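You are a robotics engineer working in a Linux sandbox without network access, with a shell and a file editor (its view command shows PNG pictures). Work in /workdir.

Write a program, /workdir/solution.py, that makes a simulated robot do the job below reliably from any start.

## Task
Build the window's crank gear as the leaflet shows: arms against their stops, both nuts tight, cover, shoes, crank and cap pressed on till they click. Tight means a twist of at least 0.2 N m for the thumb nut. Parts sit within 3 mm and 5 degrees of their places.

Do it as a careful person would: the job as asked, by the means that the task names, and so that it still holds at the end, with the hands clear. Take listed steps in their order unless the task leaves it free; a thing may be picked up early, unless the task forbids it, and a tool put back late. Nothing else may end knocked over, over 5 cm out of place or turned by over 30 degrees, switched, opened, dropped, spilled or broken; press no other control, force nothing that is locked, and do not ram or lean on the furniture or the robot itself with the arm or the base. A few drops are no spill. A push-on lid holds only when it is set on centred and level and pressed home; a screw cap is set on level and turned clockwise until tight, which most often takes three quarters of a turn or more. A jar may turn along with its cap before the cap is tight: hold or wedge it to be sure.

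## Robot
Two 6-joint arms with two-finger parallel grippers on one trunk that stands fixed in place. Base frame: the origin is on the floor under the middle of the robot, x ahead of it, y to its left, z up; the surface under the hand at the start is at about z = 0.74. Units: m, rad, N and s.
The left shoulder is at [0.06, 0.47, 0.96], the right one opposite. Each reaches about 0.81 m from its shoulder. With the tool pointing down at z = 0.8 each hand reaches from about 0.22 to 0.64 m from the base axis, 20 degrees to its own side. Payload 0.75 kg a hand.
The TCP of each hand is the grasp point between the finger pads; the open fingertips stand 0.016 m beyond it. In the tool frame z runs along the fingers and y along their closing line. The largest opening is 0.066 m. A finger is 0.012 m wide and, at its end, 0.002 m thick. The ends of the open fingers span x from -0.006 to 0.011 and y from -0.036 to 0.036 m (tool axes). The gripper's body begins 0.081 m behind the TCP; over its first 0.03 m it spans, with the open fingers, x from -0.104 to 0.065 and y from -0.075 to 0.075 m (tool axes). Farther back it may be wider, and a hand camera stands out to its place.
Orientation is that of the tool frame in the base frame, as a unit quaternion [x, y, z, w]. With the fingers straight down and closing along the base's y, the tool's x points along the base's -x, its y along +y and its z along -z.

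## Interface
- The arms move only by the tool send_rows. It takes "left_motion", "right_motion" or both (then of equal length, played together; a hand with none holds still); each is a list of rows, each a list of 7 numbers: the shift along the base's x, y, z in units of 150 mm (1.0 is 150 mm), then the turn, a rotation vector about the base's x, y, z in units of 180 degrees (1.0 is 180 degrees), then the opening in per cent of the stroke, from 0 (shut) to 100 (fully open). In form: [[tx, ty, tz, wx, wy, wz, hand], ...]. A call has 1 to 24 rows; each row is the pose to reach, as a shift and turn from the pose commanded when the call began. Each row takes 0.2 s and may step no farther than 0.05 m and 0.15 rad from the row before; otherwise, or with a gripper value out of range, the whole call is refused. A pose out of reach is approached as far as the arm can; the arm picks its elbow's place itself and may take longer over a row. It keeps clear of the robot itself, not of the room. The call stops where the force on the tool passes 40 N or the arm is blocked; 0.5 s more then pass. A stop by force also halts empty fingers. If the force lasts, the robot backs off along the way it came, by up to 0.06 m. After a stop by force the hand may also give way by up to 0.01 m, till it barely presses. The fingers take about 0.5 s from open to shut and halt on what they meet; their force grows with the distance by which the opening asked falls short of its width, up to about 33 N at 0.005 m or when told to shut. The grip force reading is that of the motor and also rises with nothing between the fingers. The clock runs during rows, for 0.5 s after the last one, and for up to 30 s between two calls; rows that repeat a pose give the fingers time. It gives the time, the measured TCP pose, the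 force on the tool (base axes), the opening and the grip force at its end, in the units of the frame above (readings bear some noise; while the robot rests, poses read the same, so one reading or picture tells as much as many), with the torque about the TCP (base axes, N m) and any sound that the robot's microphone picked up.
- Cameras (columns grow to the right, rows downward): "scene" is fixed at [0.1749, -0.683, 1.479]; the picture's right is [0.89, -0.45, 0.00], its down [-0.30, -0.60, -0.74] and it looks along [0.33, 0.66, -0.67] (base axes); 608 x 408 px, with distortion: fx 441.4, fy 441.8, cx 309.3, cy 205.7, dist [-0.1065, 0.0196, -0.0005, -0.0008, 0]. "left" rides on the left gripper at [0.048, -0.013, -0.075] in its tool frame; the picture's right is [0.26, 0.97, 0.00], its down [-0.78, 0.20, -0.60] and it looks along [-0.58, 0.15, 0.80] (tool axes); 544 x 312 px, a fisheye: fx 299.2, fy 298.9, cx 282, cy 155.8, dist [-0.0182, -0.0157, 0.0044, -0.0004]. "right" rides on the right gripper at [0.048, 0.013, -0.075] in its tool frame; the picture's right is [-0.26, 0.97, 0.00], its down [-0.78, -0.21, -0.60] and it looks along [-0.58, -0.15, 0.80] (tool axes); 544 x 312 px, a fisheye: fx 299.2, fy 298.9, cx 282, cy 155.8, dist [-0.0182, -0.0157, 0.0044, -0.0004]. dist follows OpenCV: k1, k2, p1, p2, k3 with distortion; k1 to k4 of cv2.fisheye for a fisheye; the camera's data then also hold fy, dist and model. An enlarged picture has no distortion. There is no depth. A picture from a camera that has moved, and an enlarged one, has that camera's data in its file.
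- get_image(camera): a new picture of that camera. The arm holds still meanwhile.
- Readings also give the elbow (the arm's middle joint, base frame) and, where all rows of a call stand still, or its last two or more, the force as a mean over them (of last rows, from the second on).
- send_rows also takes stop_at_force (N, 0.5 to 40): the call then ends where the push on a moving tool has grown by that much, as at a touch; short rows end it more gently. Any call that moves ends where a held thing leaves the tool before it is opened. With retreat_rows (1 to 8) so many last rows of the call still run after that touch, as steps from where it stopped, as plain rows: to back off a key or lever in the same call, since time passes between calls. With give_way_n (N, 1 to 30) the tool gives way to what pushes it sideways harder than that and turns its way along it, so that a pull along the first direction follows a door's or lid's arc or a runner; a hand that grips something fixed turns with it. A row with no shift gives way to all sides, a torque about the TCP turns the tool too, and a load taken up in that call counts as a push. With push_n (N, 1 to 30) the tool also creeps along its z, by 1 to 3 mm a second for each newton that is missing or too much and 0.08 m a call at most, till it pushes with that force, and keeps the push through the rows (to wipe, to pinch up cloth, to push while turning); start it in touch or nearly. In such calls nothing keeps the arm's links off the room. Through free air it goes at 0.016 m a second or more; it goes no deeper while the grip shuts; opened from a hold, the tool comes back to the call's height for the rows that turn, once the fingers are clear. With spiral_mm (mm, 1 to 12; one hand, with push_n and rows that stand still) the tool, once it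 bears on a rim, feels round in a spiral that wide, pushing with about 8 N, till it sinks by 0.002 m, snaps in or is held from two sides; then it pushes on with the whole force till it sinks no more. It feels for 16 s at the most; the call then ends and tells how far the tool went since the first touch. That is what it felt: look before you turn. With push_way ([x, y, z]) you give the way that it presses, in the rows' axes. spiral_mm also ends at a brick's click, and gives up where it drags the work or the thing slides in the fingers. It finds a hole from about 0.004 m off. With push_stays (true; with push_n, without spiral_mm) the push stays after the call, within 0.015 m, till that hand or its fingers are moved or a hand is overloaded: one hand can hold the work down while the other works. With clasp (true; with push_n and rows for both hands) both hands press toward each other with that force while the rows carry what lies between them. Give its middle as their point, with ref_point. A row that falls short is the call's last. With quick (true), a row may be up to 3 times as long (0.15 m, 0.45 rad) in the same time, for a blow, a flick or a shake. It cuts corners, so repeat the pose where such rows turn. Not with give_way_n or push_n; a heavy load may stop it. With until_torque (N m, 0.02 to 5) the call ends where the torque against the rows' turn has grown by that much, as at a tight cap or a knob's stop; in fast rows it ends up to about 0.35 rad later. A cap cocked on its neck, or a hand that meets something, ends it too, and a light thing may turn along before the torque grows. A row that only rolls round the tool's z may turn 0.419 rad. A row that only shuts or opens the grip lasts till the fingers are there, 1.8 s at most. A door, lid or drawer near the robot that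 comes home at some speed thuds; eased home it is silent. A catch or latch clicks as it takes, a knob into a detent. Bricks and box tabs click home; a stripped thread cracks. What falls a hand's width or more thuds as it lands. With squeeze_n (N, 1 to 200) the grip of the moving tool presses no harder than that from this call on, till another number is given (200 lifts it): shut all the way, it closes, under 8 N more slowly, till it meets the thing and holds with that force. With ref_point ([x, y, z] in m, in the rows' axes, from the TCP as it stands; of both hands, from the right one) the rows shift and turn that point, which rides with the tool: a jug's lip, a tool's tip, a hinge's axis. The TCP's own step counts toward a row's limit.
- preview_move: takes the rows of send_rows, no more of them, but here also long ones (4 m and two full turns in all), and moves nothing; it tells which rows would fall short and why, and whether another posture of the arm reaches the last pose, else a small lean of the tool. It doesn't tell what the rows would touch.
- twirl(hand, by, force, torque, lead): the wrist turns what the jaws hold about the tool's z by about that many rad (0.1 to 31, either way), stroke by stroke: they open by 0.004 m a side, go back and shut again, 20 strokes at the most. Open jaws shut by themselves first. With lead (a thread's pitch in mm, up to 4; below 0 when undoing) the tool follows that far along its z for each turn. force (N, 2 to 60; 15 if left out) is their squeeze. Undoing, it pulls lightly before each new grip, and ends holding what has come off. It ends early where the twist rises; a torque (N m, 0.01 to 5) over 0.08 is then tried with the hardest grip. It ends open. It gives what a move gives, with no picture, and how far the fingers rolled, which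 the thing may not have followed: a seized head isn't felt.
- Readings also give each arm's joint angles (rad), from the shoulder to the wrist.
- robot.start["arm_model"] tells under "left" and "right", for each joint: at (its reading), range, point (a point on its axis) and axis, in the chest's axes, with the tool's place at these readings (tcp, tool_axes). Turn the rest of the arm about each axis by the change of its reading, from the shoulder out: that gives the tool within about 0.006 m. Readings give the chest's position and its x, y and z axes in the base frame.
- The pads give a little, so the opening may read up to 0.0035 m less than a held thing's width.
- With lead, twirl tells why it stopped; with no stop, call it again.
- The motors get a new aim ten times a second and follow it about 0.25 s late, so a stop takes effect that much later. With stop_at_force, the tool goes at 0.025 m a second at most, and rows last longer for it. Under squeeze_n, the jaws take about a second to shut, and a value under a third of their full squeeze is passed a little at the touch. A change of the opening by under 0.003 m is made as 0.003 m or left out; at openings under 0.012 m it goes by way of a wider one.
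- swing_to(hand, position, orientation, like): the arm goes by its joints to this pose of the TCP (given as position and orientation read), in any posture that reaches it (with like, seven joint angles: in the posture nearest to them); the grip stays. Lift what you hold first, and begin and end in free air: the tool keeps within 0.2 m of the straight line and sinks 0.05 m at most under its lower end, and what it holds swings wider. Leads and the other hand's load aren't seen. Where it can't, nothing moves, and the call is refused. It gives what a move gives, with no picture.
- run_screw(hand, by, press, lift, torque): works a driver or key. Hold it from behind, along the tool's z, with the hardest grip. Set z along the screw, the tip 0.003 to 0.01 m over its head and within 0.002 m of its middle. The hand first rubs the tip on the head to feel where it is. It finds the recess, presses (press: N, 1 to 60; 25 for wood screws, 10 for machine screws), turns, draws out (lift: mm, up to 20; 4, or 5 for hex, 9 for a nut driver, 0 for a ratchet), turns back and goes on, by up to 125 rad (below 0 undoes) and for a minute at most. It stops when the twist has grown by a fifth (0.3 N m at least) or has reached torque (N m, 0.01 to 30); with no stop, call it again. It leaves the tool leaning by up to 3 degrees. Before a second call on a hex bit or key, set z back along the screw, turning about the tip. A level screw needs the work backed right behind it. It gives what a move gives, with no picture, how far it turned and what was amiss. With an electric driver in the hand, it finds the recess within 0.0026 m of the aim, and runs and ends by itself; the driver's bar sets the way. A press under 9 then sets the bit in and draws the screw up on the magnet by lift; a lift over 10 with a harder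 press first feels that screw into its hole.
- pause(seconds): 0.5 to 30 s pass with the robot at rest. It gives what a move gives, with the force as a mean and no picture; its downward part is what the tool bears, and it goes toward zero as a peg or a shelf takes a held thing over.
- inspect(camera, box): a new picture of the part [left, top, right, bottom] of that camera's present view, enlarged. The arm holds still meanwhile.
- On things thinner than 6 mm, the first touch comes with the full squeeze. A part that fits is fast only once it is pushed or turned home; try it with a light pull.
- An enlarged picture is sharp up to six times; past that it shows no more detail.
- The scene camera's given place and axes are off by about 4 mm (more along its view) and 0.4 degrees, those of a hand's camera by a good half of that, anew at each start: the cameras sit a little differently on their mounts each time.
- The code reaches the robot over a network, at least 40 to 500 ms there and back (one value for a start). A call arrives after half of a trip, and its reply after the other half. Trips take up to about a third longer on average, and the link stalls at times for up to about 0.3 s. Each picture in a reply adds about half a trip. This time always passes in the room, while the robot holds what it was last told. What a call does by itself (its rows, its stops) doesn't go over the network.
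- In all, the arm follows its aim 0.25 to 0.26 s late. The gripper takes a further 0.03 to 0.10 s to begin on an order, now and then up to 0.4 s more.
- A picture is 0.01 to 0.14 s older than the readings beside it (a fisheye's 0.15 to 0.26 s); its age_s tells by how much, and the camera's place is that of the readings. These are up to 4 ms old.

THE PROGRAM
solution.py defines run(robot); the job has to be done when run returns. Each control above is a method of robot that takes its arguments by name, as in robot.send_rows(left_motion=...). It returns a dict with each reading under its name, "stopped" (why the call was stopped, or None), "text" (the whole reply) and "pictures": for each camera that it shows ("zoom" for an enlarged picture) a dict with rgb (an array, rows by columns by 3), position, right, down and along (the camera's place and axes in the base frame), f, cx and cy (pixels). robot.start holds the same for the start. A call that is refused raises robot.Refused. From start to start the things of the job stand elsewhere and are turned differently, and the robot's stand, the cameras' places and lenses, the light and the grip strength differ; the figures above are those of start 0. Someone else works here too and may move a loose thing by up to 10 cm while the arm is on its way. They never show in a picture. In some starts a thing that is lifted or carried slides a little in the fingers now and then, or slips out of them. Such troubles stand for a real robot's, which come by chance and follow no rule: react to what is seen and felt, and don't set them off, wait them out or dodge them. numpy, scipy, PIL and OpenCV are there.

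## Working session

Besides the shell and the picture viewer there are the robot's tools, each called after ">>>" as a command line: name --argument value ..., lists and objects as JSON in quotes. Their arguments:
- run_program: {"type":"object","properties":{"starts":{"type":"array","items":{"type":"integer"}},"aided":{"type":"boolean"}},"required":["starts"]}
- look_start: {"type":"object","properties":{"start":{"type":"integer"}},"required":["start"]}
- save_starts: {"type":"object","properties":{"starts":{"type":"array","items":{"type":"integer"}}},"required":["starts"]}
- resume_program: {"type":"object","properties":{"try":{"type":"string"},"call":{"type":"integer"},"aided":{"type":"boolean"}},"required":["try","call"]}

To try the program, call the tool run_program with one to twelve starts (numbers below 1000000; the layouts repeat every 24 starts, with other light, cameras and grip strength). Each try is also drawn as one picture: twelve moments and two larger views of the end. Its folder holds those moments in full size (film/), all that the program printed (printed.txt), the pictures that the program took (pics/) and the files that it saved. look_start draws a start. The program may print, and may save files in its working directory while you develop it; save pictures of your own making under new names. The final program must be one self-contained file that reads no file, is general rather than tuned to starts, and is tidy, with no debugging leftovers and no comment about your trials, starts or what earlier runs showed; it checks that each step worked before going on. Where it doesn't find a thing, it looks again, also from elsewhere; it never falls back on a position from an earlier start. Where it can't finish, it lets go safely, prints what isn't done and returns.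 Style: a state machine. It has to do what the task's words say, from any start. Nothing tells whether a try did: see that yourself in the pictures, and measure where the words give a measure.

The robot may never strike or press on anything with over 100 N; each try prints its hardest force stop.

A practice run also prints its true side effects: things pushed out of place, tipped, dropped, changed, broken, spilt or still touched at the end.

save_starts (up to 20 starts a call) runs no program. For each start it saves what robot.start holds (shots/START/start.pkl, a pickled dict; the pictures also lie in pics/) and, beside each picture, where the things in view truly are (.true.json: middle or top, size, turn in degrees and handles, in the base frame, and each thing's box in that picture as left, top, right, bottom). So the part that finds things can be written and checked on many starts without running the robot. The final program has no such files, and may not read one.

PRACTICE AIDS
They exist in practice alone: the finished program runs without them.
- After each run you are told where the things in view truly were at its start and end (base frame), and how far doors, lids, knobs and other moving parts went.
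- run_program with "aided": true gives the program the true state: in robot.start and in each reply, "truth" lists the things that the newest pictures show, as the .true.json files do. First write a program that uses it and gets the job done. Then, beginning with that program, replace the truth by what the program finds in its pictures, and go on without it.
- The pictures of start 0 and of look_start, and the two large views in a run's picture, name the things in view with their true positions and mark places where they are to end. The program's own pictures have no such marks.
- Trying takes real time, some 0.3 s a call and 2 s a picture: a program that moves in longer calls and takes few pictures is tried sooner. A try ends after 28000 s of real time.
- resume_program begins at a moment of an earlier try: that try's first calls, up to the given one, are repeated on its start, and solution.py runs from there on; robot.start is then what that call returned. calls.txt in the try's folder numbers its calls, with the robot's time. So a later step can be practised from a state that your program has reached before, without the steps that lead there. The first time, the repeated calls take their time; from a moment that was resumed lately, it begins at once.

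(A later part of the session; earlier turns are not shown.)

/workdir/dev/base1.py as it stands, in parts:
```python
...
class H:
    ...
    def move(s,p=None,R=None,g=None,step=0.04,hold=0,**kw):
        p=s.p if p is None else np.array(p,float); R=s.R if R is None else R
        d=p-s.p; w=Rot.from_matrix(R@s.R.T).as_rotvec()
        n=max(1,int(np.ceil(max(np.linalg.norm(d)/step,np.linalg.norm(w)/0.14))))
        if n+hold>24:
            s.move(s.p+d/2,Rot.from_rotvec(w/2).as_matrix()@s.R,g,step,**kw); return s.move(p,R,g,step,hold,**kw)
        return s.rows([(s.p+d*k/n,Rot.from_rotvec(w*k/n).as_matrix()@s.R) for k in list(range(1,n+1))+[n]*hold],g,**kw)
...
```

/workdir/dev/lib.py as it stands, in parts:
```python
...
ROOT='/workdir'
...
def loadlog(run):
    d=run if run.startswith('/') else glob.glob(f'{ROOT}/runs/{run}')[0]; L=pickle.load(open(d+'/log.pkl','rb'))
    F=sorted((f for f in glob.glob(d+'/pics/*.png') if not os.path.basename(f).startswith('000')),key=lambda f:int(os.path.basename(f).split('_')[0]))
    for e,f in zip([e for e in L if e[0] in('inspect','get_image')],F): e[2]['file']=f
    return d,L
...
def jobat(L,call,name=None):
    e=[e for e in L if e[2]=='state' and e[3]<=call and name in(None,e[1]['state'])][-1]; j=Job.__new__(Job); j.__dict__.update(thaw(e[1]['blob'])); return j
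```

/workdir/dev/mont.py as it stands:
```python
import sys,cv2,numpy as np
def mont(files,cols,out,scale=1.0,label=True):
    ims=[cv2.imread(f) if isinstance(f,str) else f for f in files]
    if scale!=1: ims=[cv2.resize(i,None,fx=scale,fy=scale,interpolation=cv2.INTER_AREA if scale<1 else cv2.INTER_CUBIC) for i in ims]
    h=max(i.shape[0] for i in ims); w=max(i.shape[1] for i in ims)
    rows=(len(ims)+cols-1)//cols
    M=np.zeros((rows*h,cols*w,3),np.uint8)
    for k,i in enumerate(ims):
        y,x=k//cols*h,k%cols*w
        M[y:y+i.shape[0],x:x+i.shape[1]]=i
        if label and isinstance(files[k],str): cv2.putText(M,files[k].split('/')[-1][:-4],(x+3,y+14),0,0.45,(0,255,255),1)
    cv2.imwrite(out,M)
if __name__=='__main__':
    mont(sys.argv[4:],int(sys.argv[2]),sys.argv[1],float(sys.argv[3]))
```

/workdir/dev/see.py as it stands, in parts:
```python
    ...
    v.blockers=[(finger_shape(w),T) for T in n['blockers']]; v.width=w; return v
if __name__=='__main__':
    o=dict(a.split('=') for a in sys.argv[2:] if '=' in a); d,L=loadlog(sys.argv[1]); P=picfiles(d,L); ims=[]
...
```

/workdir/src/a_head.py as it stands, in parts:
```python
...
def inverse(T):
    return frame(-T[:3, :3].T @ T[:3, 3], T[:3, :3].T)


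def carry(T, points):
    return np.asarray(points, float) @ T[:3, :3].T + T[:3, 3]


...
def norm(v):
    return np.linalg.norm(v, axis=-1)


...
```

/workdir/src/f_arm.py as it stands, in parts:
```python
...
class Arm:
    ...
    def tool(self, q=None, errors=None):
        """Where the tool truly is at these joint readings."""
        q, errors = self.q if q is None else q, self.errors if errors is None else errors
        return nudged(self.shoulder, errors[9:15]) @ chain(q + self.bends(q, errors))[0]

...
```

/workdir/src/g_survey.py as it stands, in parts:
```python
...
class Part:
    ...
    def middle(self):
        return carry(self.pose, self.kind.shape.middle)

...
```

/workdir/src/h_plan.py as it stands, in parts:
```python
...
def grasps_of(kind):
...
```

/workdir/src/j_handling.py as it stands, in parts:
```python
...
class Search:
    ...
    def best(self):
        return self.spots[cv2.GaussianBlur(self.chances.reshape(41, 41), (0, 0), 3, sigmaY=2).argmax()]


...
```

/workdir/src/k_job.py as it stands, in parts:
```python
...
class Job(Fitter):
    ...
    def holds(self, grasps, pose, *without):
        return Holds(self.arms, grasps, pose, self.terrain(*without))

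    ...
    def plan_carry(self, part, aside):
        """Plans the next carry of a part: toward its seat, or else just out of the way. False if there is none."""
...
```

```bash
cd /workdir && cat src/a_head.py src/c_shapes.py src/g_survey.py
```

```text
"""Builds the window crank gear of the leaflet with two arms."""
import collections
import contextlib
import functools
import itertools

import cv2
import numpy as np
from scipy.linalg import block_diag
from scipy.sparse.csgraph import dijkstra
from scipy.spatial import ConvexHull
from scipy.spatial.transform import Rotation

MM = 1e-3
TABLE = 0.74
MAT = 0.7 * MM                          # so much of a thing's foot is hidden in the mat
UP = np.array([0.0, 0.0, 1.0])


# ---------------------------------------------------------------- frames

def rot_y(a):
    c, s = np.cos(a), np.sin(a)
    return np.array([[c, 0, s], [0, 1, 0], [-s, 0, c]])


def rot_z(a):
    c, s = np.cos(a), np.sin(a)
    return np.array([[c, -s, 0], [s, c, 0], [0, 0, 1]])


def rot(vector):
    return cv2.Rodrigues(np.asarray(vector, float))[0]


def rotvec(matrix):
    return Rotation.from_matrix(matrix).as_rotvec()


def frame(place=(0, 0, 0), axes=None):
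    T = np.eye(4)
    T[:3, 3] = place
    if axes is not None:
        T[:3, :3] = axes
    return T


def inverse(T):
    return frame(-T[:3, :3].T @ T[:3, 3], T[:3, :3].T)


def carry(T, points):
    return np.asarray(points, float) @ T[:3, :3].T + T[:3, 3]


def nudged(T, twist):
    """T shifted by twist[:3] and turned about its own origin by twist[3:], in its parent's axes."""
    return frame(T[:3, 3] + twist[:3], rot(twist[3:]) @ T[:3, :3])


def gap(A, B):
    """The twist that takes B to A."""
    return np.r_[A[:3, 3] - B[:3, 3], rotvec(A[:3, :3] @ B[:3, :3].T)]


def raised(T, height):
    return frame(T[:3, 3] + UP * height, T[:3, :3])


def about(point, turn):
    """The frame that turns things by a rotation vector about a point."""
    return frame(point, rot(turn)) @ frame(-point)


def yaw_of(T):
    return np.arctan2(T[1, 0], T[0, 0])


def wrap(angle, period=2 * np.pi):
    return (angle + period / 2) % period - period / 2


def norm(v):
    return np.linalg.norm(v, axis=-1)


def unit(v):
    return v / (norm(v)[..., None] + 1e-12)


# ---------------------------------------------------------------- the kit (mm, each thing's foot at z = 0)

PIVOT, POST, BORE, STOP = (24.4, 14), (66, -24), (-20.8, -22.7), (122, 2.2)
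ARM_PIN, STOPPED = 110.1, 12.5           # the pin at the end of a toothed arm, and its y with the arm at its stop
PLATE_TOP, KNOB = 22, 60.3


def jig_shape():
    solids = [Prism(box(-150, 150, -49.1, 50.7), 0, 12),
              Prism(box(-81.8, 81.8, -42, 43.8), 12, PLATE_TOP, [(*BORE, 8.7)])]
    for s in (1, -1):
        solids += [Lathe(rod(3.95, PLATE_TOP, 45.5, 0.8), s * PIVOT[0], PIVOT[1]),
                   Lathe(rod(7.95, PLATE_TOP, 41.2), s * POST[0], POST[1]),
                   Lathe(rod(3.9, 41.2, 58, 0.8), s * POST[0], POST[1]),
                   Prism(box(*sorted([s * 118.1, s * 147.9]), -5.9, 35.7), 12, 23.5),
                   Lathe(rod(2.9, 23.5, 32.9, 0.6), s * STOP[0], STOP[1]),
                   Lathe(rod(4.05, 12, 12.8), s * 125.1, -29.5)]
    return Shape(*solids)


def arm_shape():
    teeth = [tooth(185.65 + 22.5 * k, [(20.2, 2.25), (24, 1.75), (26.3, 0.78)]) for k in range(-5, 5)]
    edge = [(17, -10.2), (114.5, -7), (118, -5.5), (119.5, -2)]
    return Shape(Prism(sum(teeth, []) + arc(20.3, 290, 420, 14), 0, 8, [(0, 0, 8)]),
                 Prism(edge + [(x, -y) for x, y in edge[::-1]], 0, 4.1),
                 Prism(box(18.3, 85.1, -4, 4), 4.1, 9.2, (), 1.1), Lathe(rod(2.8, 4.1, 13.3, 0.6), ARM_PIN, 0))


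def spindle_shape():
    teeth = [tooth(45 * k, [(8.3, 1.55), (12, 1.9), (14.5, 0.7)]) for k in range(8)]
    return Shape(Lathe([(0, 0), (3, 0), (4, 1), (4, 11.3), (0, 11.3)]), Prism(sum(teeth, []), 11.3, 19),
                 Lathe(rod(4.95, 19, 72, 1)))


def plate_shape():
    holes = [(s * x, y, 4.5) for x, y in (PIVOT, POST) for s in (1, -1)] + [(*BORE, 8.25)]
    return Shape(Prism(box(-84.1, 84.1, -41.1, 23.1), 0, 4.8, holes), Prism(box(2.5, 39.4, -21.5, -15.3), 4.8, 16.7))


def crank_shape():
    return Shape(Lathe(rod(12.1, 0, 14.2)), Lathe(rod(4, 14.2, 21, 0.7)),
                 Prism([(9, -7), (66.7, -5.1), (66.7, 5.1), (9, 7)], 0.4, 7.6),
                 Lathe([(0, 7.6), (3.85, 7.6), (4.15, 11.3), (8.5, 23.6), (7.8, 26.8), (5.7, 29.5), (0, 30.5)], KNOB, 0))


def turned(*corners):
    return Shape(Lathe(chamfered(*corners)))


class Kind:
    """A sort of part. It looks the same again after a turn by its period (0: after any turn).

    Its rests are the ways in which it can lie: upright first, then tipped by (pitch, roll, spin) in degrees.
    A round one may also come to lean against something."""

    def __init__(self, name, shape, colour, count=1, period=0.0, tipped=()):
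        self.name, self.shape, self.colour, self.count, self.period = name, shape, np.array(colour), count, period
        self.rests = [self.lying(*angles) for angles in [(0, 0, 0), *tipped]]
        self.leanings = [] if period else [self.lying(pitch, 0, 0) for pitch in (30, 60, 122, 150)[:4 if HEADLONG in tipped else 2]]
        self.turns = np.array([frame(axes=rot_z(a)) for a in np.arange(0, WHOLE - 1e-3, period or WHOLE / 48)])

    def lying(self, *angles):
        axes = Rotation.from_euler("YXZ", angles, degrees=True).as_matrix()
        return frame(-UP * (self.shape.sample @ axes[2]).min(), axes)

    def period_at(self, pose):
        """The turn about the upright after which it looks the same at this pose."""
        return self.period if abs(pose[2, 2]) > 0.95 else WHOLE


WHOLE = 2 * np.pi
SIDEWAYS, HEADLONG = (90, 0, 0), (180, 0, 0)
JIG = Kind("jig", jig_shape(), (150, 130, 110), period=WHOLE)
BEARING = Kind("bearing", turned((4.4, 0), (8, 0, 0.5), (8, 12, 0.45), (4.4, 12, 0.9)), (85, 50, 24), tipped=[SIDEWAYS])
BUSHING = Kind("bushing", turned((4.45, 0), (10.8, 0), (10.8, 2), (7.5, 2), (7.5, 17.5, 0.4), (4.45, 17.5)),
               (135, 132, 118), 2, tipped=[(102, 0, 0), HEADLONG])
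LEVER = Kind("toothed arm", arm_shape(), (120, 120, 120), 2, WHOLE)
RING = Kind("spacer ring", turned((8.1, 0), (13, 0, 0.45), (13, 8, 0.45), (8.1, 8, 0.4)), (45, 45, 45), 2,
            tipped=[SIDEWAYS])
SPINDLE = Kind("spindle", spindle_shape(), (62, 64, 58), period=WHOLE / 8, tipped=[(99.5, 0, 22.5)])
PLATE = Kind("top plate", plate_shape(), (145, 146, 146), period=WHOLE)
NUT = Kind("thumb nut", turned((4.5, 0), (8, 0), (8, 4.2), (12.53, 4.2), (12.53, 14.05), (4.5, 14.05)), (140, 108, 32), 2,
           tipped=[SIDEWAYS, HEADLONG])
COLLAR = Kind("collar", turned((5.4, 0), (7.75, 0, 0.9), (7.75, 5.3), (11.85, 5.3), (11.85, 13.9), (5.4, 13.9)),
              (135, 54, 45), tipped=[SIDEWAYS, HEADLONG])
SHOE = Kind("shoe", turned((0, 9.5), (3.3, 9.5), (3.3, 0), (9, 0), (9, 13, 1), (0, 13)), (59, 97, 143), 2,
            tipped=[SIDEWAYS, HEADLONG])
COVER = Kind("cover", Shape(Prism(box(-83.9, 83.9, -40.9, 18.1), 0, 24, [(*BORE, 6.3)])), (180, 184, 180), period=WHOLE)
CRANK = Kind("crank", crank_shape(), (140, 143, 140), period=WHOLE, tipped=[(5.3, 85.5, 0), (5.3, -85.5, 0)])
CAP = Kind("cap", turned((0, 8), (4.5, 8), (4.5, 0), (11, 0), (11, 9.9), (6.5, 11.7), (0, 12.5)), (88, 90, 98),
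           tipped=[SIDEWAYS, HEADLONG])
KINDS = [COVER, PLATE, LEVER, CRANK, SPINDLE, NUT, COLLAR, RING, CAP, BUSHING, SHOE, BEARING]
SNAPS = (COVER, SHOE, CRANK, CAP)
BOARD = Shape(Wire([[(-210.5, 0, 2), (210.5, 0, 2)], *([(x, 0, 2), (x, 125, 218.5)] for x in (-210.5, 210.5))]))


def finger_shape(opening):
    """Both fingers and their carriage in the tool's frame."""
    corners = np.array([(-1.6, -0.4, 16.5), (10.6, -0.4, 16.5), (-1.6, 2.5, 16.5), (10.6, 2.5, 16.5), (-28, 6.8, -56),
                        (33, 6.8, -56), (-25, 22, -42), (30, 22, -42), (-30, 22, -76), (33, 22, -76)]) * MM
    return Shape(*(Hull((corners + [0, opening / 2, 0]) * [1, s, 1]) for s in (1, -1)))


def finger_edges(opening):
    """The edges of the fingers' inner faces that the hand's camera sees against the table."""
    y = 496.5 * opening - 0.1
    return Shape(Wire([[(x0, s * (y + y0), z0), (x1, s * (y + y1), z1)] for s in (1, -1) for x0, y0, z0, x1, y1, z1
                       in [(-1.63, 0.15, 14.5, -15.93, 4.18, -25), (-0.1, 0, 16, 4.5, 0, 16)]]))


@functools.cache
def hand_points(opening):
    """Points on the fingers and on the body of the hand, in the tool's frame."""
    points = []
    for z in (16.5, 14, 11, 7, 2, -4, -11, -19, -28, -38, -48, -58):
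        back, front, thick = (np.interp(z, [-56, -42, 2.5, 16.5], sizes)
                              for sizes in ([-28, -23, -6.3, -1.4], [33, 28, 11.5, 10.3], [22, 22, 3.4, 2.3]))
        for x, y, side in itertools.product(np.linspace(back, front, 3 + int((front - back) / 8)), (0, thick), (1, -1)):
            points.append((x, side * (opening / 2 / MM + y), z))
    for low, high in [((-22, -78, -100), (22, 78, -76)), ((37, -24, -102), (65, 24, -75)), ((-132, -26, -150), (-68, 26, -92))]:
        grid = np.stack(np.meshgrid(*(np.linspace(a, b, 2 + int((b - a) / 11)) for a, b in zip(low, high))), -1)
        points += [p for p in grid.reshape(-1, 3) if p[2] == high[2] or p[0] in (low[0], high[0])]
    return np.array(points) * MM


FINGER_POINTS = int((hand_points(0)[:, 2] > -0.06).sum())


# ---------------------------------------------------------------- finding things on the table

BENCH = np.array([[0.2, -0.48], [0.8, 0.5]])


class Part:
    """A thing of the kit and where it was last seen; seat is set once it has been fitted.

    One that was found in a picture has a merit, and the place of the eye that saw it."""

    def __init__(self, kind, pose, merit=0.0, eye=None):
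        self.kind, self.pose, self.merit, self.eye, self.seat = kind, pose, merit, eye, None

    @property
    def body(self):
        return self.kind.shape, self.pose

    @property
    def middle(self):
        return carry(self.pose, self.kind.shape.middle)

    @property
    def points(self):
        return carry(self.pose, self.kind.shape.sample)

    @property
    def cloud(self):
        return carry(self.pose, self.kind.shape.cloud)

    @property
    def rest(self):
        """The way of lying that is nearest to the part's pose."""
        ups = (self.pose @ self.kind.turns)[:, 2, :3]
        return max(self.kind.rests, key=lambda rest: (ups @ rest[2, :3]).max())

    @property
    def lookalikes(self):
        """The part's pose, and the one that is easily mistaken for it."""
        middle = self.kind.shape.middle
        if self.kind in (COVER, PLATE):
            return [self.pose, self.pose @ frame(middle * [2, 2, 0], rot_z(np.pi))]
        if self.kind in (BUSHING, NUT, COLLAR, SHOE, CAP):
            return [self.pose, self.pose @ frame(2 * middle, rot_y(np.pi))]
        return [self.pose]

    def doubt(self, shift, turn):
        """The covariance of the part's pose; its height and tilt are known where it lies on the table."""
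        rest = self.rest
        height = self.middle[2] - TABLE - carry(rest, self.kind.shape.middle)[2]
        lies = abs(height) < 0.003 and (self.pose[2, :3] @ self.kind.turns[:, :3, :3] @ rest[2, :3]).max() > 0.997
        turn *= 0.04 / min(0.04, self.kind.shape.radius)
        height, tilt = (0.0012, 0.005) if lies else (0.003, max(0.05, turn))
        return level_doubt(shift, height, tilt, turn if self.kind.period_at(self.pose) else 1e-4)

    def overlaps(self, other):
        small, large = sorted((self, other), key=lambda part: part.kind.shape.radius)
        points = carry(inverse(large.pose) @ small.pose, thinned(small.kind.shape.cloud, 300))
        return (large.kind.shape.distance(points) < 0).mean() > 0.1


def level_doubt(shift, height, tilt, turn):
    return spreads(shift, shift, height, tilt, tilt, turn)


def colour_of(views, part):
    """The part's middle colour in the views that show it."""
    points = carry(part.pose, thinned(part.kind.shape.cloud, 400))
    found = []
    for view in views:
        pixels = view.project(points)
        found.append(sample(view.tones, pixels[None])[0][view.shows(pixels) & ~view.hidden(points, ())])
    found = np.vstack(found)
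    return np.median(found, 0) if len(found) > 40 else None


def colour_misfit(views, part):
    """How unlike its kind's colour the part shows, in units of what light and shade can do."""
    colour = colour_of(views, part)
    if colour is None:
        return np.inf
    ratio = np.log((colour + 12) / (part.kind.colour + 12))
    return np.hypot(norm(ratio - ratio.mean()) / 0.22, ratio.mean() / 0.45)


class Plan:
    """One level of the bench as seen from straight above, put together from views that share one eye."""

    CELL = 1 * MM

    def __init__(self, views, region, level=TABLE):
        self.views, self.low, self.level, self.eye = views, region[0], level, views[0].pose[:3, 3]
        x, y = (np.arange(a, b, self.CELL) for a, b in region.T)
        self.ground = ground = np.stack([*np.meshgrid(x, y), np.full((len(y), len(x)), level)], -1)
        image, inside = np.zeros(ground.shape, np.float32), np.zeros(ground.shape[:2])
        for view in views:
            pixels = view.project(ground)
            depth = np.minimum(pixels, view.size - 1 - pixels).min(-1)
            better = depth > inside
            image[better], inside[better] = sample(view.tones, pixels)[better], depth[better]
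        shown = cv2.erode((inside > 0).astype(np.float32), np.ones((7, 7)))[..., None]
        self.grain = {1: grain_of(image, 1.0) * shown, 2: cv2.pyrDown(grain_of(image, 1.6) * shown)}

    def flat(self, X):
        """Where points show on the level."""
        return self.eye[:2] + (X - self.eye)[:, :2] * (self.eye[2] - self.level) / (self.eye[2] - X[:, 2:])

    def erase(self, points):
        """Takes out the edges that these points account for."""
        spots = (self.flat(points) - self.low) / self.CELL
        for step, grain in self.grain.items():
            mask = np.zeros(grain.shape[:2], np.uint8)
            mask[tuple(np.clip((spots[:, ::-1] / step).round().astype(int), 0, np.array(mask.shape) - 1).T)] = 1
            grain[cv2.dilate(mask, np.ones((7 - 2 * step,) * 2)) > 0] = 0

    def stencil(self, shape, pose, cell):
        """The shape's edges as they would show in the plan, and the pixel of its origin."""
        eye = carry(inverse(pose), self.eye)
        P, T = shape.edges(eye)
        keep = thinned(np.arange(len(P)), 700)
        keep = keep[~shape.hides(P[keep], eye)]
        a, b = self.flat(carry(pose, P[keep])), self.flat(carry(pose, P[keep] + 1e-4 * T[keep]))
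        spots = np.round((a - pose[:2, 3]) / cell).astype(int)
        corner = np.minimum(spots.min(0), 0)
        stencil = np.zeros((*(np.maximum(spots.max(0), 0) - corner + 1)[::-1], 2), np.float32)
        stencil[tuple((spots - corner).T[::-1])] = -doubled(unit(b - a))
        return stencil / norm(stencil).sum(), -corner

    def candidates(self, kind, rest, room):
        """The places within the room where the edges of this kind, lying this way, lie best on the plan's."""
        shape, period, found = kind.shape, kind.period_at(rest), []
        step = 2 if shape.radius > 0.042 else 1
        grain, cell = self.grain[step], step * self.CELL
        yaws = np.arange(0, period, min(0.26, 0.008 / shape.radius)) if period else [0]
        tile = min(170, 7 * (self.eye[2] - self.level) / carry(rest, shape.sample)[:, 2].max())
        cuts = [np.linspace(0, n, 1 + int(np.ceil(n / tile))).astype(int) for n in grain.shape[1::-1]]
        for (x0, x1), (y0, y1) in itertools.product(*(list(zip(c, c[1:])) for c in cuts)):
            centre = np.r_[self.low + cell * np.array([x0 + x1, y0 + y1]) / 2, self.level]
            free = room[::step, ::step][y0:y1, x0:x1]
            for yaw in yaws if free.any() and grain[y0:y1, x0:x1].any() else ():
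                lying = frame(axes=rot_z(yaw)) @ rest
                stencil, (u, v) = self.stencil(shape, frame(centre) @ lying, cell)
                size = x1 - x0 + stencil.shape[1] - 1, y1 - y0 + stencil.shape[0] - 1
                window = cv2.warpAffine(grain, np.float32([[1, 0, u - x0], [0, 1, v - y0]]), size, flags=cv2.INTER_NEAREST)
                score = cv2.matchTemplate(window, stencil, cv2.TM_CCORR) * free
                for i in peaks(score, 9)[:2 if period else 8]:
                    place = self.low + cell * np.array([x0 + i % (x1 - x0), y0 + i // (x1 - x0)])
                    found.append(Part(kind, frame([*place, self.level]) @ lying, score.flat[i]))
        return distinct(found, 80)


def distinct(parts, most):
    """The best of these parts, leaving out those that lie as a better one does."""
    kept = []
    for part in sorted(parts, key=lambda p: -p.merit):
        if not any(norm(part.pose[:3, 3] - k.pose[:3, 3]) < 0.008 and (part.pose[:3, :3] * k.pose[:3, :3]).sum() > 2.7
                   for k in kept):
            kept.append(part)
            if len(kept) == most:
                break
    return kept


def shown_share(views, part, others):
    """How much of a part the views show."""
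    points = thinned(part.points, 80)
    return (np.any([view.shows(view.project(points)) for view in views], 0) & ~views[0].hidden(points, others)).mean()


def judged(views, part, others=()):
    """A candidate fitted to the views that show it, with a merit from its edges and its colour; or None."""
    kind = part.kind
    views = [v for v in views if v.shows(v.project(part.middle), -0.5 * kind.shape.radius * v.scale_at(part.middle))]
    if not views or shown_share(views, part, others) < 0.3 or colour_misfit(views, part) > 4:
        return None
    fit = refine(views, kind.shape, part.pose, part.doubt(0.004, 0.1), others, widths=(6, 4, 2.5, 1.6, 1.1, 1))
    fitted = Part(kind, fit.pose, eye=views[0].pose[:3, 3])
    flaws = 0.03 * colour_misfit(views, fitted) ** 2 + 0.6 * max(0, 0.7 - shown_share(views, fitted, others))
    fitted.merit = 0.3 * part.merit + 0.7 * fit.score - min(flaws, 1)
    return fitted


def recognise(plan, kind, rests, lay=lambda part: [part], others=(), room=True):
    """The likeliest parts of a kind in the plan, best first; lay tells how a candidate could really lie."""
    found, room = [], np.broadcast_to(room, plan.ground.shape[:2])
    for rest in rests:
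        laid = (part for candidate in plan.candidates(kind, rest, room) for part in lay(candidate))
        found += itertools.islice(filter(None, (judged(plan.views, part, others) for part in laid)), 15)
    return distinct(found, 6)
```

```bash
cd /workdir && cat dev/tr.py; cat > dev/why.py <<'EOF'
"""why.py RUN call : belief vs truth of the loose parts of the next seat's kind, and prices"""
from see import *
def truth_at(L,call):
    out={}
    for e in L:
        if e[0]!='note' and isinstance(e[2],dict) and 'truth' in e[2] and e[3]<=call:
            for t in e[2]['truth']: out[t['name']]=(e[3],t)
    return out
if __name__=='__main__':
  for a in sys.argv[1:]:
    run,call=a.split(':'); call=int(call); d,L=loadlog(run); j=jobat(L,call,'pick')
    seat=next(s for s in j.seats if not s.done); print('##',a,seat.kind.name,'jig',j.jig.pose[:2,3].round(3))
    for p in j.parts:
        if p.kind is seat.kind and not p.seat:
            h=j.holds(grasps_of(p.kind),p.pose,p)
            print(' belief',p.middle.round(4),'up',p.pose[:3,2].round(2),'rest',[r is p.rest for r in p.kind.rests].index(True),'hold',h.prices.min(1).round(1))
            j.seat=seat; ok=j.plan_carry(p,False); print('  route',ok,j.direct,round(j.move.price,1))
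    for n,(c,t) in truth_at(L,call).items():
        if seat.kind.name.split()[-1][:4] in n: print(' true',c,{k:v for k,v in t.items() if k not in('box','size','handles')})
EOF
cd dev && python why.py 024_start0:259 024_start3:540 024_start26:147 024_start33:209 2>&1 | cut -c1-250
```

```text
"""tr.py RUN FROM TO NAME.. : true poses (jig frame, mm) whenever they change"""
from lib import *
d,L=loadlog(sys.argv[1]); a,b=int(sys.argv[2]),int(sys.argv[3]); last={}
J=jobat(L,10**6).jig.pose
T0=[t for t in L[0][2]['truth'] if 'jig' in t['name'] or 'gear base' in t['name']] if isinstance(L[0][2].get('truth'),list) else []
for e in L:
    if e[0]!='note' and e[2].get('truth') and e[3]<=b:
        tt=e[2]['truth']; tt=tt['things'] if isinstance(tt,dict) else tt
        for t in tt:
            if any(n in t['name'] for n in sys.argv[4:]):
                p=carry(inverse(J),t['centre'])*1e3; key=t['name']; v=np.r_[p,t.get('turn',t.get('yaw_deg',0)),t.get('tilt_deg',t.get('tilt',0)) or 0]
                if not any(np.abs(v-w).max()<0.6 for w in last.setdefault(key,[])):
                    last[key]=last[key][-1:]+[v]
                    if e[3]>=a: print(e[3],key[-8:],v.round(1))
## 024_start0:259 bushing jig [ 0.53 -0.03]
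 belief [ 0.44 -0.1   0.75] up [-0.85 -0.48 -0.21] rest 1 hold [1000.    1.]
  route False True 1001.8
 true 259 {'name': 'pivot bushing', 'centre': [0.44, -0.109, 0.749], 'yaw': 130.0, 'tilt': 102, 'foot_top_z': [0.733, 0.764]}
## 024_start3:540 spindle jig [ 0.54 -0.03]
 belief [ 0.35 -0.41  0.75] up [ 0.03  0.99 -0.16] rest 1 hold [1000.     5.3]
  route False True 1000.2
 true 540 {'name': 'pinion spindle', 'centre': [0.516, -0.017, 0.79], 'yaw': 103.0, 'tilt': 0, 'foot_top_z': [0.754, 0.826]}
 true 540 {'name': 'spindle collar', 'centre': [0.477, 0.178, 0.747], 'yaw': 60.0, 'tilt': 0, 'foot_top_z': [0.74, 0.754]}
## 024_start26:147 bushing jig [ 0.54 -0.04]
 belief [0.54 0.05 0.76] up [ 0.02 -0.01 -1.  ] rest 2 hold [   5.6 1000. ]
  route False True 1001.7
 true 147 {'name': 'pivot bushing', 'centre': [0.553, -0.014, 0.771], 'yaw': 109.0, 'tilt': 0, 'foot_top_z': [0.762, 0.779]}
## 024_start33:209 bushing jig [0.54 0.06]
 belief [0.44 0.02 0.75] up [-0.96  0.16 -0.21] rest 1 hold [   5.9 1000. ]
  route False True 1001.7
 true 209 {'name': 'pivot bushing', 'centre': [0.553, 0.036, 0.771], 'yaw': 114.0, 'tilt': 0, 'foot_top_z': [0.762, 0.779]}
```

```bash
cd /workdir && grep -h -E "take|spot|scan|SETBACK|DROP" runs/024_start32/notes.txt | sed -n 1,40p | cut -c1-200; cd dev; python tr.py 024_start32 30 140 bearing
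```

```text
33 94s spot score=0.75 twist=[1.9 -0.6 -1.5 -0.1 -2.0 0.0] misfit=0.74 ev=[58] flip=False
36 101s take score=0.81 twist=[-1.6 2.8 0.9 2.5 0.6 0.0] swell=-1.4m
38 103s take score=0.75 twist=[-2.3 2.0 1.9 -2.3 0.9 -0.0] swell=1.3m
43 109s take score=0.75 twist=[-2.3 1.7 2.5 -1.2 0.9 -0.0] swell=1.7m
47 115s DROP at=[41.7 -111.8 61.4]
49 117s SETBACK text=what the right hand held has slipped out
54 126s scan found=[('bearing', 0.48), ('bearing', 0.36)]
56 150s spot score=0.63 twist=[-11.2 -7.9 2.8 35.0 15.0 -25.6] misfit=0.76 ev=[37] flip=False
58 159s spot score=0.59 twist=[-4.2 -2.1 2.7 5.4 1.6 6.5] misfit=1.10 ev=[32] flip=False
61 169s take score=0.46 twist=[-5.4 -1.1 -8.6 -56.0 -25.3 58.3] swell=-5.3m
63 170s take score=0.35 twist=[-5.7 1.8 2.0 -63.3 -21.8 -11.4] swell=3.9m
63 170s SETBACK text=the bearing is not under the hand
68 179s scan found=[('bearing', 0.54), ('bearing', 0.52), ('bearing', 0.38)]
70 202s spot score=0.51 twist=[8.9 2.5 -7.6 370.1 137.9 -196.2] misfit=90.4m ev=[21] flip=False
70 202s scan found=[('bearing', 0.45), ('bearing', 0.45), ('bearing', 0.43)]
72 233s scan found=[('bearing', 0.51), ('bearing', 0.41), ('bearing', 0.4)]
74 258s spot score=0.80 twist=[-1.9 -8.7 3.1 -188.6 413.8 239.4] misfit=0.17 ev=[49] flip=False
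74 258s scan found=[('bearing', 0.45), ('bearing', 0.37), ('bearing', 0.35)]
76 289s scan found=[('bearing', 0.5), ('bearing', 0.43), ('bearing', 0.65)]
78 314s spot score=0.60 twist=[-9.4 -12.7 2.4 395.1 134.2 -53.0] misfit=0.94 ev=[32] flip=False
80 324s spot score=0.60 twist=[-3.9 -2.8 0.9 45.5 14.1 16.0] misfit=0.92 ev=[34] flip=False
83 334s take score=0.40 twist=[-3.5 -0.3 -5.9 12.0 -5.5 73.2] swell=-3.6m
83 334s SETBACK text=the bearing is not under the hand
88 343s scan found=[('bearing', 0.57), ('bearing', 0.38), ('bearing', 0.37)]
90 365s spot score=0.54 twist=[10.1 -0.4 -8.4 300.8 162.2 -219.5] misfit=0.30 ev=[22] flip=False
92 372s spot score=0.53 twist=[-3.1 2.2 0.1 -294.5 -20.1 -35.9] misfit=0.59 ev=[23] flip=False
95 382s take score=0.36 twist=[5.6 0.8 1.9 -82.5 -29.9 106.8] swell=-2.7m
95 382s SETBACK text=the bearing is not under the hand
100 390s scan found=[('bearing', 0.54), ('bearing', 0.42), ('bearing', 0.36)]
102 417s spot score=0.59 twist=[0.0 0.0 -0.0 0.7 0.3 -0.1] misfit=0.63 ev=[36] flip=False
102 417s scan found=[('bearing', 0.51), ('bearing', 0.47), ('bearing', 0.35)]
104 445s spot score=0.63 twist=[0.0 -0.0 -0.0 -0.7 -0.3 -0.1] misfit=0.85 ev=[35] flip=False
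104 445s scan found=[('bearing', 0.52), ('bearing', 0.36), ('bearing', 0.36)]
106 476s spot score=0.56 twist=[3.2 4.4 4.2 12.4 5.8 -12.2] misfit=0.49 ev=[28] flip=False
108 483s spot score=0.58 twist=[-8.6 -7.4 0.5 71.4 28.8 -44.3] misfit=0.79 ev=[30] flip=False
111 493s take score=0.24 twist=[-4.6 0.5 -0.4 62.0 20.4 -15.3] swell=-1.3m
111 493s SETBACK text=the bearing is not under the hand
116 501s scan found=[('bearing', 0.56), ('bearing', 0.41), ('bearing', 0.4)]
118 525s spot score=0.52 twist=[9.6 -1.0 -7.4 303.7 176.5 -281.5] misfit=0.38 ev=[23] flip=False
120 534s spot score=0.34 twist=[-17.6 -3.5 0.2 1.6 -1.6 0.0] misfit=0.87 ev=[-3] flip=False
44  bearing [189.   -5.2   6.    0.    0. ]
45  bearing [191.   -6.2  23.    0.    1. ]
47  bearing [146.   -3.3  43.    0.   11. ]
48  bearing [166.3 -68.3   7.    0.   90. ]
```

```bash
cd /workdir && cat src/e_fit.py src/d_camera.py
```

```text
class Fit:
    """Where a shape was seen: pose, twist from the guess, its covariance, and the share of edges found."""

    def __init__(self, pose, twist, doubt, score, count):
        self.pose, self.twist, self.doubt, self.score, self.count = pose, twist[:6], doubt[:6, :6], score, count
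        self.evidence = count * (score - 0.35)
        self.swell = twist[6]  # dev


def spreads(*sigmas):
    return np.diag(np.square(sigmas))


def refine(views, shape, guess, doubt, others=(), pivot=None, widths=(4, 2.5, 1.6, 1.1, 1), twist=np.zeros(6)):
    """Moves the shape, by a twist about the pivot with this covariance, until its edges lie on the pictures'.

    The shape may also swell a little, as blur and light make it seem to."""
    pivot = frame(carry(guess, shape.middle) if pivot is None else pivot)
    swell = np.clip(0.005 * shape.radius, 0.09 * MM, 0.3 * MM) / shape.radius
    firmness, twist = np.linalg.inv(block_diag(doubt, swell ** 2)), np.r_[twist, 0]
    for width in widths:
        moved = nudged(pivot, twist[:6])
        pose, found = moved @ inverse(pivot) @ guess, []
        for view in views:
            P, T = view.outline(shape, pose, others)
            if len(P) > 8:
                P = P + twist[6] * (P - shape.middle)
                X = carry(pose, P)
                pixels, normals = view.trace(inverse(view.pose) @ pose, P, T)
                G = (((view.project(X + 1e-5 * np.eye(3)[:, None]) - pixels) * normals).sum(-1) / 1e-5).T
                slopes = np.c_[G, np.cross(X - moved[:3, 3], G), (G * (X - carry(pose, shape.middle))).sum(1)]
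                found.append((slopes, *view.steps(pixels, normals, 2.5 * width)))
        if not found:
            return Fit(guess, np.zeros(7), doubt, 0, 0)
        A, offsets, strengths = (np.vstack(f) for f in zip(*found))
        step, trust = np.zeros(7), min(1, 80 * len(found) / len(A)) / (0.6 * width) ** 2
        for _ in range(4):
            rest, weight = match_steps(offsets, strengths, A @ step, width)
            H = A.T @ (A * weight[:, None]) * trust + firmness
            step += np.linalg.solve(H, A.T @ (rest * weight) * trust - firmness @ (twist + step))
        twist = twist + step
    score = weight.mean() - 0.004 * max(0, firmness[6, 6] * twist[6] ** 2 - 4)
    return Fit(nudged(pivot, twist[:6]) @ inverse(pivot) @ guess, twist, np.linalg.inv(H), score, len(A))


def grain_of(image, blur):
    """Which way the edges of a picture run: doubled angles as vectors, at most 1 long."""
    soft = cv2.GaussianBlur(image, (0, 0), blur)
    gx, gy = cv2.Sobel(soft, -1, 1, 0) / 8, cv2.Sobel(soft, -1, 0, 1) / 8
    a, b, c = (gx * gx).mean(2), (gx * gy).mean(2), (gy * gy).mean(2)
    faint = (cv2.GaussianBlur(soft.mean(2), (0, 0), 4) + 12) * 0.08 / blur ** 1.5
    return np.dstack([a - c, 2 * b]) / (a + c + faint)[..., None]


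def doubled(normals):
    return np.stack([normals[..., 0] ** 2 - normals[..., 1] ** 2, 2 * normals[..., 0] * normals[..., 1]], -1)


def hunt(view, shape, guess, doubt, others, pivot):
    """The twists about the pivot, out to three times the doubt, at which the shape's edges lie best on the picture's."""
    P, T = view.outline(shape, guess, others, 120)
    if len(P) < 12:
        return []
    X, root = carry(guess, P) - pivot, np.linalg.cholesky(doubt)
    pixels, normals = view.trace(inverse(view.pose) @ guess, P, T)
    moves = np.array([(view.project(pivot + X + 1e-3 * (t[:3] + np.cross(t[3:], X))) - pixels).ravel() for t in root.T])
    ways, sizes, _ = np.linalg.svd(moves * 1e3 / np.sqrt(len(P)), full_matrices=False)
    cell = 2.5
    while np.prod(2 * (3 * sizes / cell).astype(int) + 1) > 25000:
        cell *= 1.1
    ticks = [np.arange(-int(3 * s / cell), int(3 * s / cell) + 1) * cell / s for s in np.maximum(sizes, 1e-6)]
    grid = np.stack(np.meshgrid(*ticks), -1).reshape(-1, 6)
    grid = grid[norm(grid) < 3.3]
    twists = grid @ (root @ ways).T
    pixels = view.project(pivot + twists[:, None, :3] + X @ Rotation.from_rotvec(-twists[:, 3:]).as_matrix())
    grain = sample(grain_of(view.tones, 0.5 * cell), pixels)
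    score = ((grain * doubled(normals)).sum(-1) * view.shows(pixels)).mean(1) - 0.003 * norm(grid) ** 2
    best = []
    while len(best) < 4 and score.max() > 0:
        best.append(np.argmax(score))
        score[norm((grid - grid[best[-1]]) * sizes) < 2.1 * cell] = 0
    return [(twists[i], cell) for i in best]


def locate(views, shape, guess, doubt, others=(), pivot=None):
    """The best fit of the shape to the views within the doubt about its guessed pose."""
    pivot = carry(guess, shape.middle) if pivot is None else pivot
    fits = [refine(views, shape, guess, doubt, others, pivot, [*(w for w in (9, 6, 4, 2.5) if w < 1.5 * cell), 1.6, 1.1, 1], twist)
            for twist, cell in hunt(views[-1], shape, guess, doubt, others, pivot) or [(np.zeros(6), 3)]]
    return max(fits, key=lambda f: f.score - 0.002 * f.twist @ np.linalg.solve(doubt, f.twist))


def peaks(score, size):
    """Flat indices of the local maxima, best first."""
    score = score.astype(np.float32)
    tops = np.flatnonzero(score >= cv2.dilate(score, np.ones((size, size))))
    return tops[np.argsort(-score.ravel()[tops])]


# ---------------------------------------------------------------- pictures

def screened(X, eye, bodies):
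    """Which of the points X the (shape, pose) bodies hide from an eye."""
    hidden, way = np.zeros(len(X), bool), unit(X - eye)
    for shape, pose in bodies:
        middle = carry(pose, shape.middle) - eye
        near = np.flatnonzero((norm(np.cross(way, middle)) < shape.radius) & ~hidden)
        if len(near):
            back = inverse(pose)
            hidden[near] = shape.hides(carry(back, X[near]), carry(back, eye))
    return hidden


class View:
    """One picture with its lens; pose is the camera's frame (right, down, along) in the base frame."""

    def __init__(self, picture):
        self.rgb = np.ascontiguousarray(picture["rgb"])
        u, _, v = np.linalg.svd(np.array([picture[k] for k in ("right", "down", "along")], float).T)
        self.pose = frame(picture["position"], u @ v)
        self.focal = np.array([picture["f"], picture.get("fy", picture["f"])])
        self.centre = np.array([picture["cx"], picture["cy"]])
        self.model, self.dist = picture.get("model"), picture.get("dist")
        self.size = np.array(self.rgb.shape[1::-1])
        self.tones = cv2.GaussianBlur(self.rgb.astype(np.float32), (0, 0), 0.6)
        self.gain = 8 / np.sqrt(cv2.GaussianBlur(self.tones.mean(2), (0, 0), 4) + 12)
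        self.blockers = []

    def pixels(self, X):
        """Pixels of points given in the camera's frame."""
        k = self.dist
        if self.model == "fisheye":
            r = np.hypot(X[..., 0], X[..., 1]) + 1e-12
            t = np.minimum(np.arctan2(r, X[..., 2]), 1.5)
            s = t * t
            flat = X[..., :2] * (t * (1 + s * (k[0] + s * (k[1] + s * (k[2] + s * k[3])))) / r)[..., None]
        else:
            flat = X[..., :2] / np.maximum(X[..., 2:], 1e-4)
            if self.model is not None:
                x, y = flat[..., 0], flat[..., 1]
                s = np.minimum(x * x + y * y, 1.5)
                gain = 1 + s * (k[0] + s * (k[1] + s * k[4]))
                flat = np.stack([x * gain + 2 * k[2] * x * y + k[3] * (s + 2 * x * x),
                                 y * gain + 2 * k[3] * x * y + k[2] * (s + 2 * y * y)], -1)
        return flat * self.focal + self.centre

    def project(self, X):
        return self.pixels(carry(inverse(self.pose), X))

    def scale_at(self, point):
        """Pixels per metre at a point."""
        return self.focal[0] / norm(point - self.pose[:3, 3])

    def shows(self, pixels, border=3):
        return ((pixels > border) & (pixels < self.size - 1 - border)).all(-1)

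    def hidden(self, X, bodies):
        """Which base-frame points lie behind one of the (shape, pose) bodies or the hand's own fingers."""
        return screened(X, self.pose[:3, 3], [*bodies, *((s, self.pose @ T) for s, T in self.blockers)])

    def outline(self, shape, pose, others=(), most=500):
        """The shape's visible edge points and their tangents, in its own frame."""
        P, T = shape.edges(carry(inverse(pose), self.pose[:3, 3]))
        X = carry(pose, P)
        if X[:, 2].min() < TABLE + 0.006:
            X[:, 2] = np.maximum(X[:, 2], X[:, 2].min() + MAT)
        P = carry(inverse(pose), X)
        keep = np.flatnonzero(self.shows(self.project(X)))
        keep = keep[~self.hidden(X[keep], [(shape, pose), *others])]
        if len(keep) > most:
            keep = keep[np.linspace(0, len(keep) - 1, most).astype(int)]
        return P[keep], T[keep]

    def trace(self, seen, P, T):
        """Pixels and picture normals of edge points; seen is the shape's frame in the camera's."""
        pixels = self.pixels(carry(seen, P))
        along = unit(self.pixels(carry(seen, P + 1e-4 * T)) - pixels)
        return pixels, np.stack([along[..., 1], -along[..., 0]], -1)

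    def steps(self, pixels, normals, reach):
        """Colour steps along each normal: their offsets (px) and strengths, the four strongest."""
        s = np.arange(-reach - 1.5, reach + 1.6, 0.5)
        along = np.c_[-normals[:, 1], normals[:, 0]]
        strip = sum(sample(self.tones, (pixels + k * along)[:, None] + s[:, None] * normals[:, None])
                    for k in (-1, 0, 1)) / 3
        slope = norm(strip[:, 2:] - strip[:, :-2]) * sample(self.gain, pixels[:, None]) / np.sqrt(3)
        a, b, c = slope[:, :-2], slope[:, 1:-1], slope[:, 2:]
        strength = np.where((b > a) & (b >= c), b, 0)
        offset = s[2:-2] + 0.25 * (a - c) / np.minimum(a - 2 * b + c, -1e-6)
        best = np.argsort(-strength * np.exp(-0.5 * (s[2:-2] / reach) ** 2), 1)[:, :4]
        return np.take_along_axis(offset, best, 1), np.take_along_axis(strength, best, 1)


def sample(image, pixels):
    pixels = np.asarray(pixels, np.float32)
    return cv2.remap(image, pixels[..., 0], pixels[..., 1], cv2.INTER_LINEAR, borderMode=cv2.BORDER_REPLICATE)


def match_steps(offsets, strengths, moved, width):
    """For edge points that have moved along their normals: what is left to go, and a weight."""
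    rest = offsets - moved[:, None]
    faith = strengths ** 2 / (strengths ** 2 + 3.5 ** 2)
    fit = faith * np.exp(-0.5 * np.minimum(rest / width, 9) ** 2)
    best = np.argmax(fit * (strengths + 1e-3) ** 0.5, 1)[:, None]
    return np.take_along_axis(rest, best, 1)[:, 0], np.take_along_axis(fit, best, 1)[:, 0]
```

```bash
cd /workdir/dev && python see.py 024_start32 56:spot 58:spot 61:take 63:take 74:spot 80:spot s=4 w=330 h=280 c=4 raw=2
```

```text
(no output)
```

View /tmp/m.png

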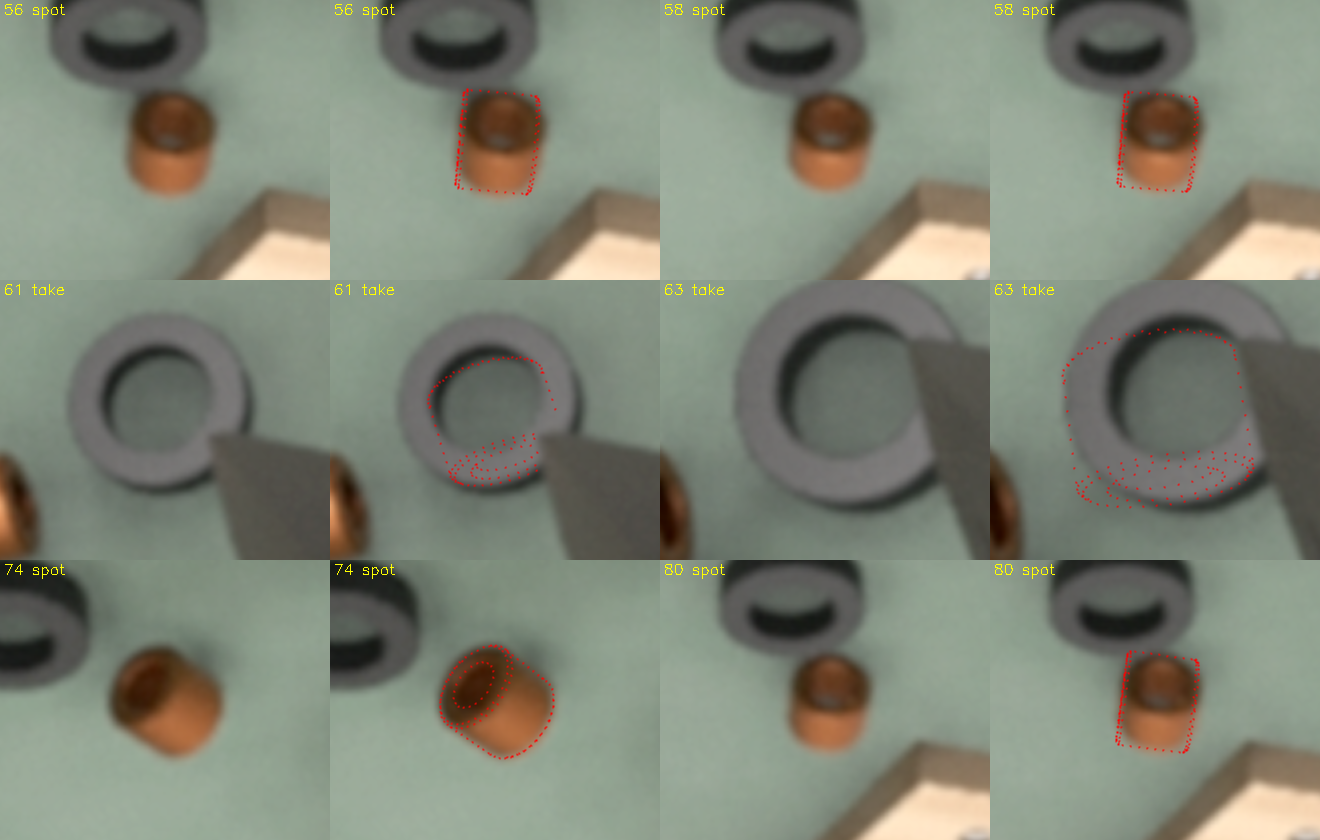

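```bash
cd /workdir/dev && cat > dropstat.py <<'EOF'
"""dropstat.py RUNGLOB : for each slip-out, the true pose afterwards (jig frame)"""
from lib import *
KEY={'bearing':'bearing','bushing':'bushing','toothed arm':'arm','spacer ring':'ring','spindle':'pinion','top plate':'plate','thumb nut':'nut','collar':'collar','shoe':'shoe','cover':'cover','crank':'crank','cap':'cap'}
for d in sorted(sum((glob.glob(f'{ROOT}/runs/{g}') for g in sys.argv[1:]),[])):
    try: d,L=loadlog(d)
    except Exception as e: print(d,'nolog'); continue
    J=jobat(L,10**6).jig.pose; kind=None; out=[]
    for i,e in enumerate(L):
        if e[0]=='note' and e[2]=='=====': kind=e[1]['kind']
        if e[0]=='note' and e[2]=='SETBACK' and 'slipped' in e[1]['text']:
            st=[x for x in L[i:] if x[2]=='state'][0]; j=jobat(L,st[3]); at=j.busy.tool()[:3,3]
            forced=any(x[0]=='note' and x[2]=='DROP' for x in L[max(0,i-8):i]); best=None; n=0
            for x in L[i:]:
                if x[0]=='note' and x[2]=='=====': break
                if x[0]!='note' and isinstance(x[2],dict) and x[2].get('truth'):
                    c=[t for t in x[2]['truth'] if KEY[kind] in t['name']]
                    for t in c:
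                        if best is None or norm(np.array(t['centre'])-at)<norm(np.array(best['centre'])-at)+0.01: best=t
            p=carry(inverse(J),best['centre'])*1e3 if best else np.zeros(3)
            out.append(f"{e[3]} {'F' if forced else 'N'} {kind[-7:]} hand{(carry(inverse(J),at)*1e3).round().astype(int).tolist()} ->{p.round().astype(int).tolist()} t{best and best.get('tilt')}")
    print(d[-11:],'; '.join(out))
EOF
python dropstat.py '024*' '022*' '021*'
```

```text
/021_start0 
/021_start1 
/021_start2 
/021_start4 189 N hed arm hand[135, -143, 61] ->[0, 0, 0] tNone
/022_start0 228 N hed arm hand[77, 5, 98] ->[156, -14, 18] t8; 256 N hed arm hand[151, -6, 90] ->[157, -12, 18] t8; 631 N umb nut hand[18, -46, 108] ->[-61, -18, 53] t0; 657 N umb nut hand[-60, -27, 109] ->[-61, -18, 53] t0
022_start10 
022_start11 
/022_start2 
022_start25 
022_start28 181 N hed arm hand[186, -102, 43] ->[197, -106, 6] t0
/022_start3 
/022_start5 
/022_start6 
/022_start7 
/022_start8 
/022_start9 
/024_start0 50 F bearing hand[-94, -46, 97] ->[-273, -101, 7] t90; 241 F bushing hand[26, 11, 95] ->[-20, 20, 31] t0
024_start25 157 F bushing hand[-53, -24, 99] ->[17, 17, 31] t0; 362 F er ring hand[179, -213, 39] ->[173, -212, 4] t0
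024_start26 91 F bushing hand[-62, 9, 95] ->[-98, -2, 21] t180
/024_start3 59 F bearing hand[70, -79, 51] ->[82, -77, 6] t0; 170 F bushing hand[25, 11, 97] ->[41, 13, 49] t39; 251 F hed arm hand[91, -171, 60] ->[113, -182, 15] t7; 315 F hed arm hand[172, -103, 48] ->[191, -94, 6] t0; 375 F er ring hand[26, 13, 86] ->[38, 18, 36] t0; 458 F spindle hand[-108, 64, 83] ->[-10, -20, 50] t0
024_start30 95 F bushing hand[23, 12, 97] ->[36, 6, 49] t25; 333 F er ring hand[96, 28, 94] ->[109, 58, 10] t151; 410 F er ring hand[16, 35, 82] ->[35, 10, 36] t0
024_start32 49 F bearing hand[159, 0, 62] ->[166, -68, 7] t90
024_start33 146 F bushing hand[20, 12, 95] ->[35, -98, 9] t102; 352 N hed arm hand[31, -147, 41] ->[35, -148, 6] t0
024_start34 91 F bearing hand[188, -4, 58] ->[169, 75, 7] t90
024_start35 263 F hed arm hand[190, -150, 44] ->[204, -149, 6] t0; 353 F er ring hand[109, 66, 63] ->[104, 79, 4] t0; 782 F umb nut hand[-79, -63, 83] ->[-79, -59, 7] t0; 970 F cover hand[-6, -12, 129] ->[4, -1, 85] t81
/024_start5 153 F hed arm hand[56, -29, 97] ->[115, -57, 15] t179
024_start52 114 F bushing hand[-57, -91, 54] ->[-58, -92, 9] t0; 259 F er ring hand[13, 0, 81] ->[9, -7, 32] t31; 330 F er ring hand[-24, 10, 85] ->[-26, 16, 36] t0; 384 N p plate hand[-242, -190, 44] ->[-265, -180, 8] t0; 413 F p plate hand[-237, -190, 85] ->[-262, -180, 8] t0; 728 F collar hand[0, -44, 123] ->[-33, -344, -687] t180
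/024_start7 126 F bushing hand[4, 29, 83] ->[1, 31, 31] t0; 235 F hed arm hand[200, -30, 75] ->[177, -48, 6] t0; 327 F hed arm hand[196, -203, 42] ->[206, -215, 6] t0
```

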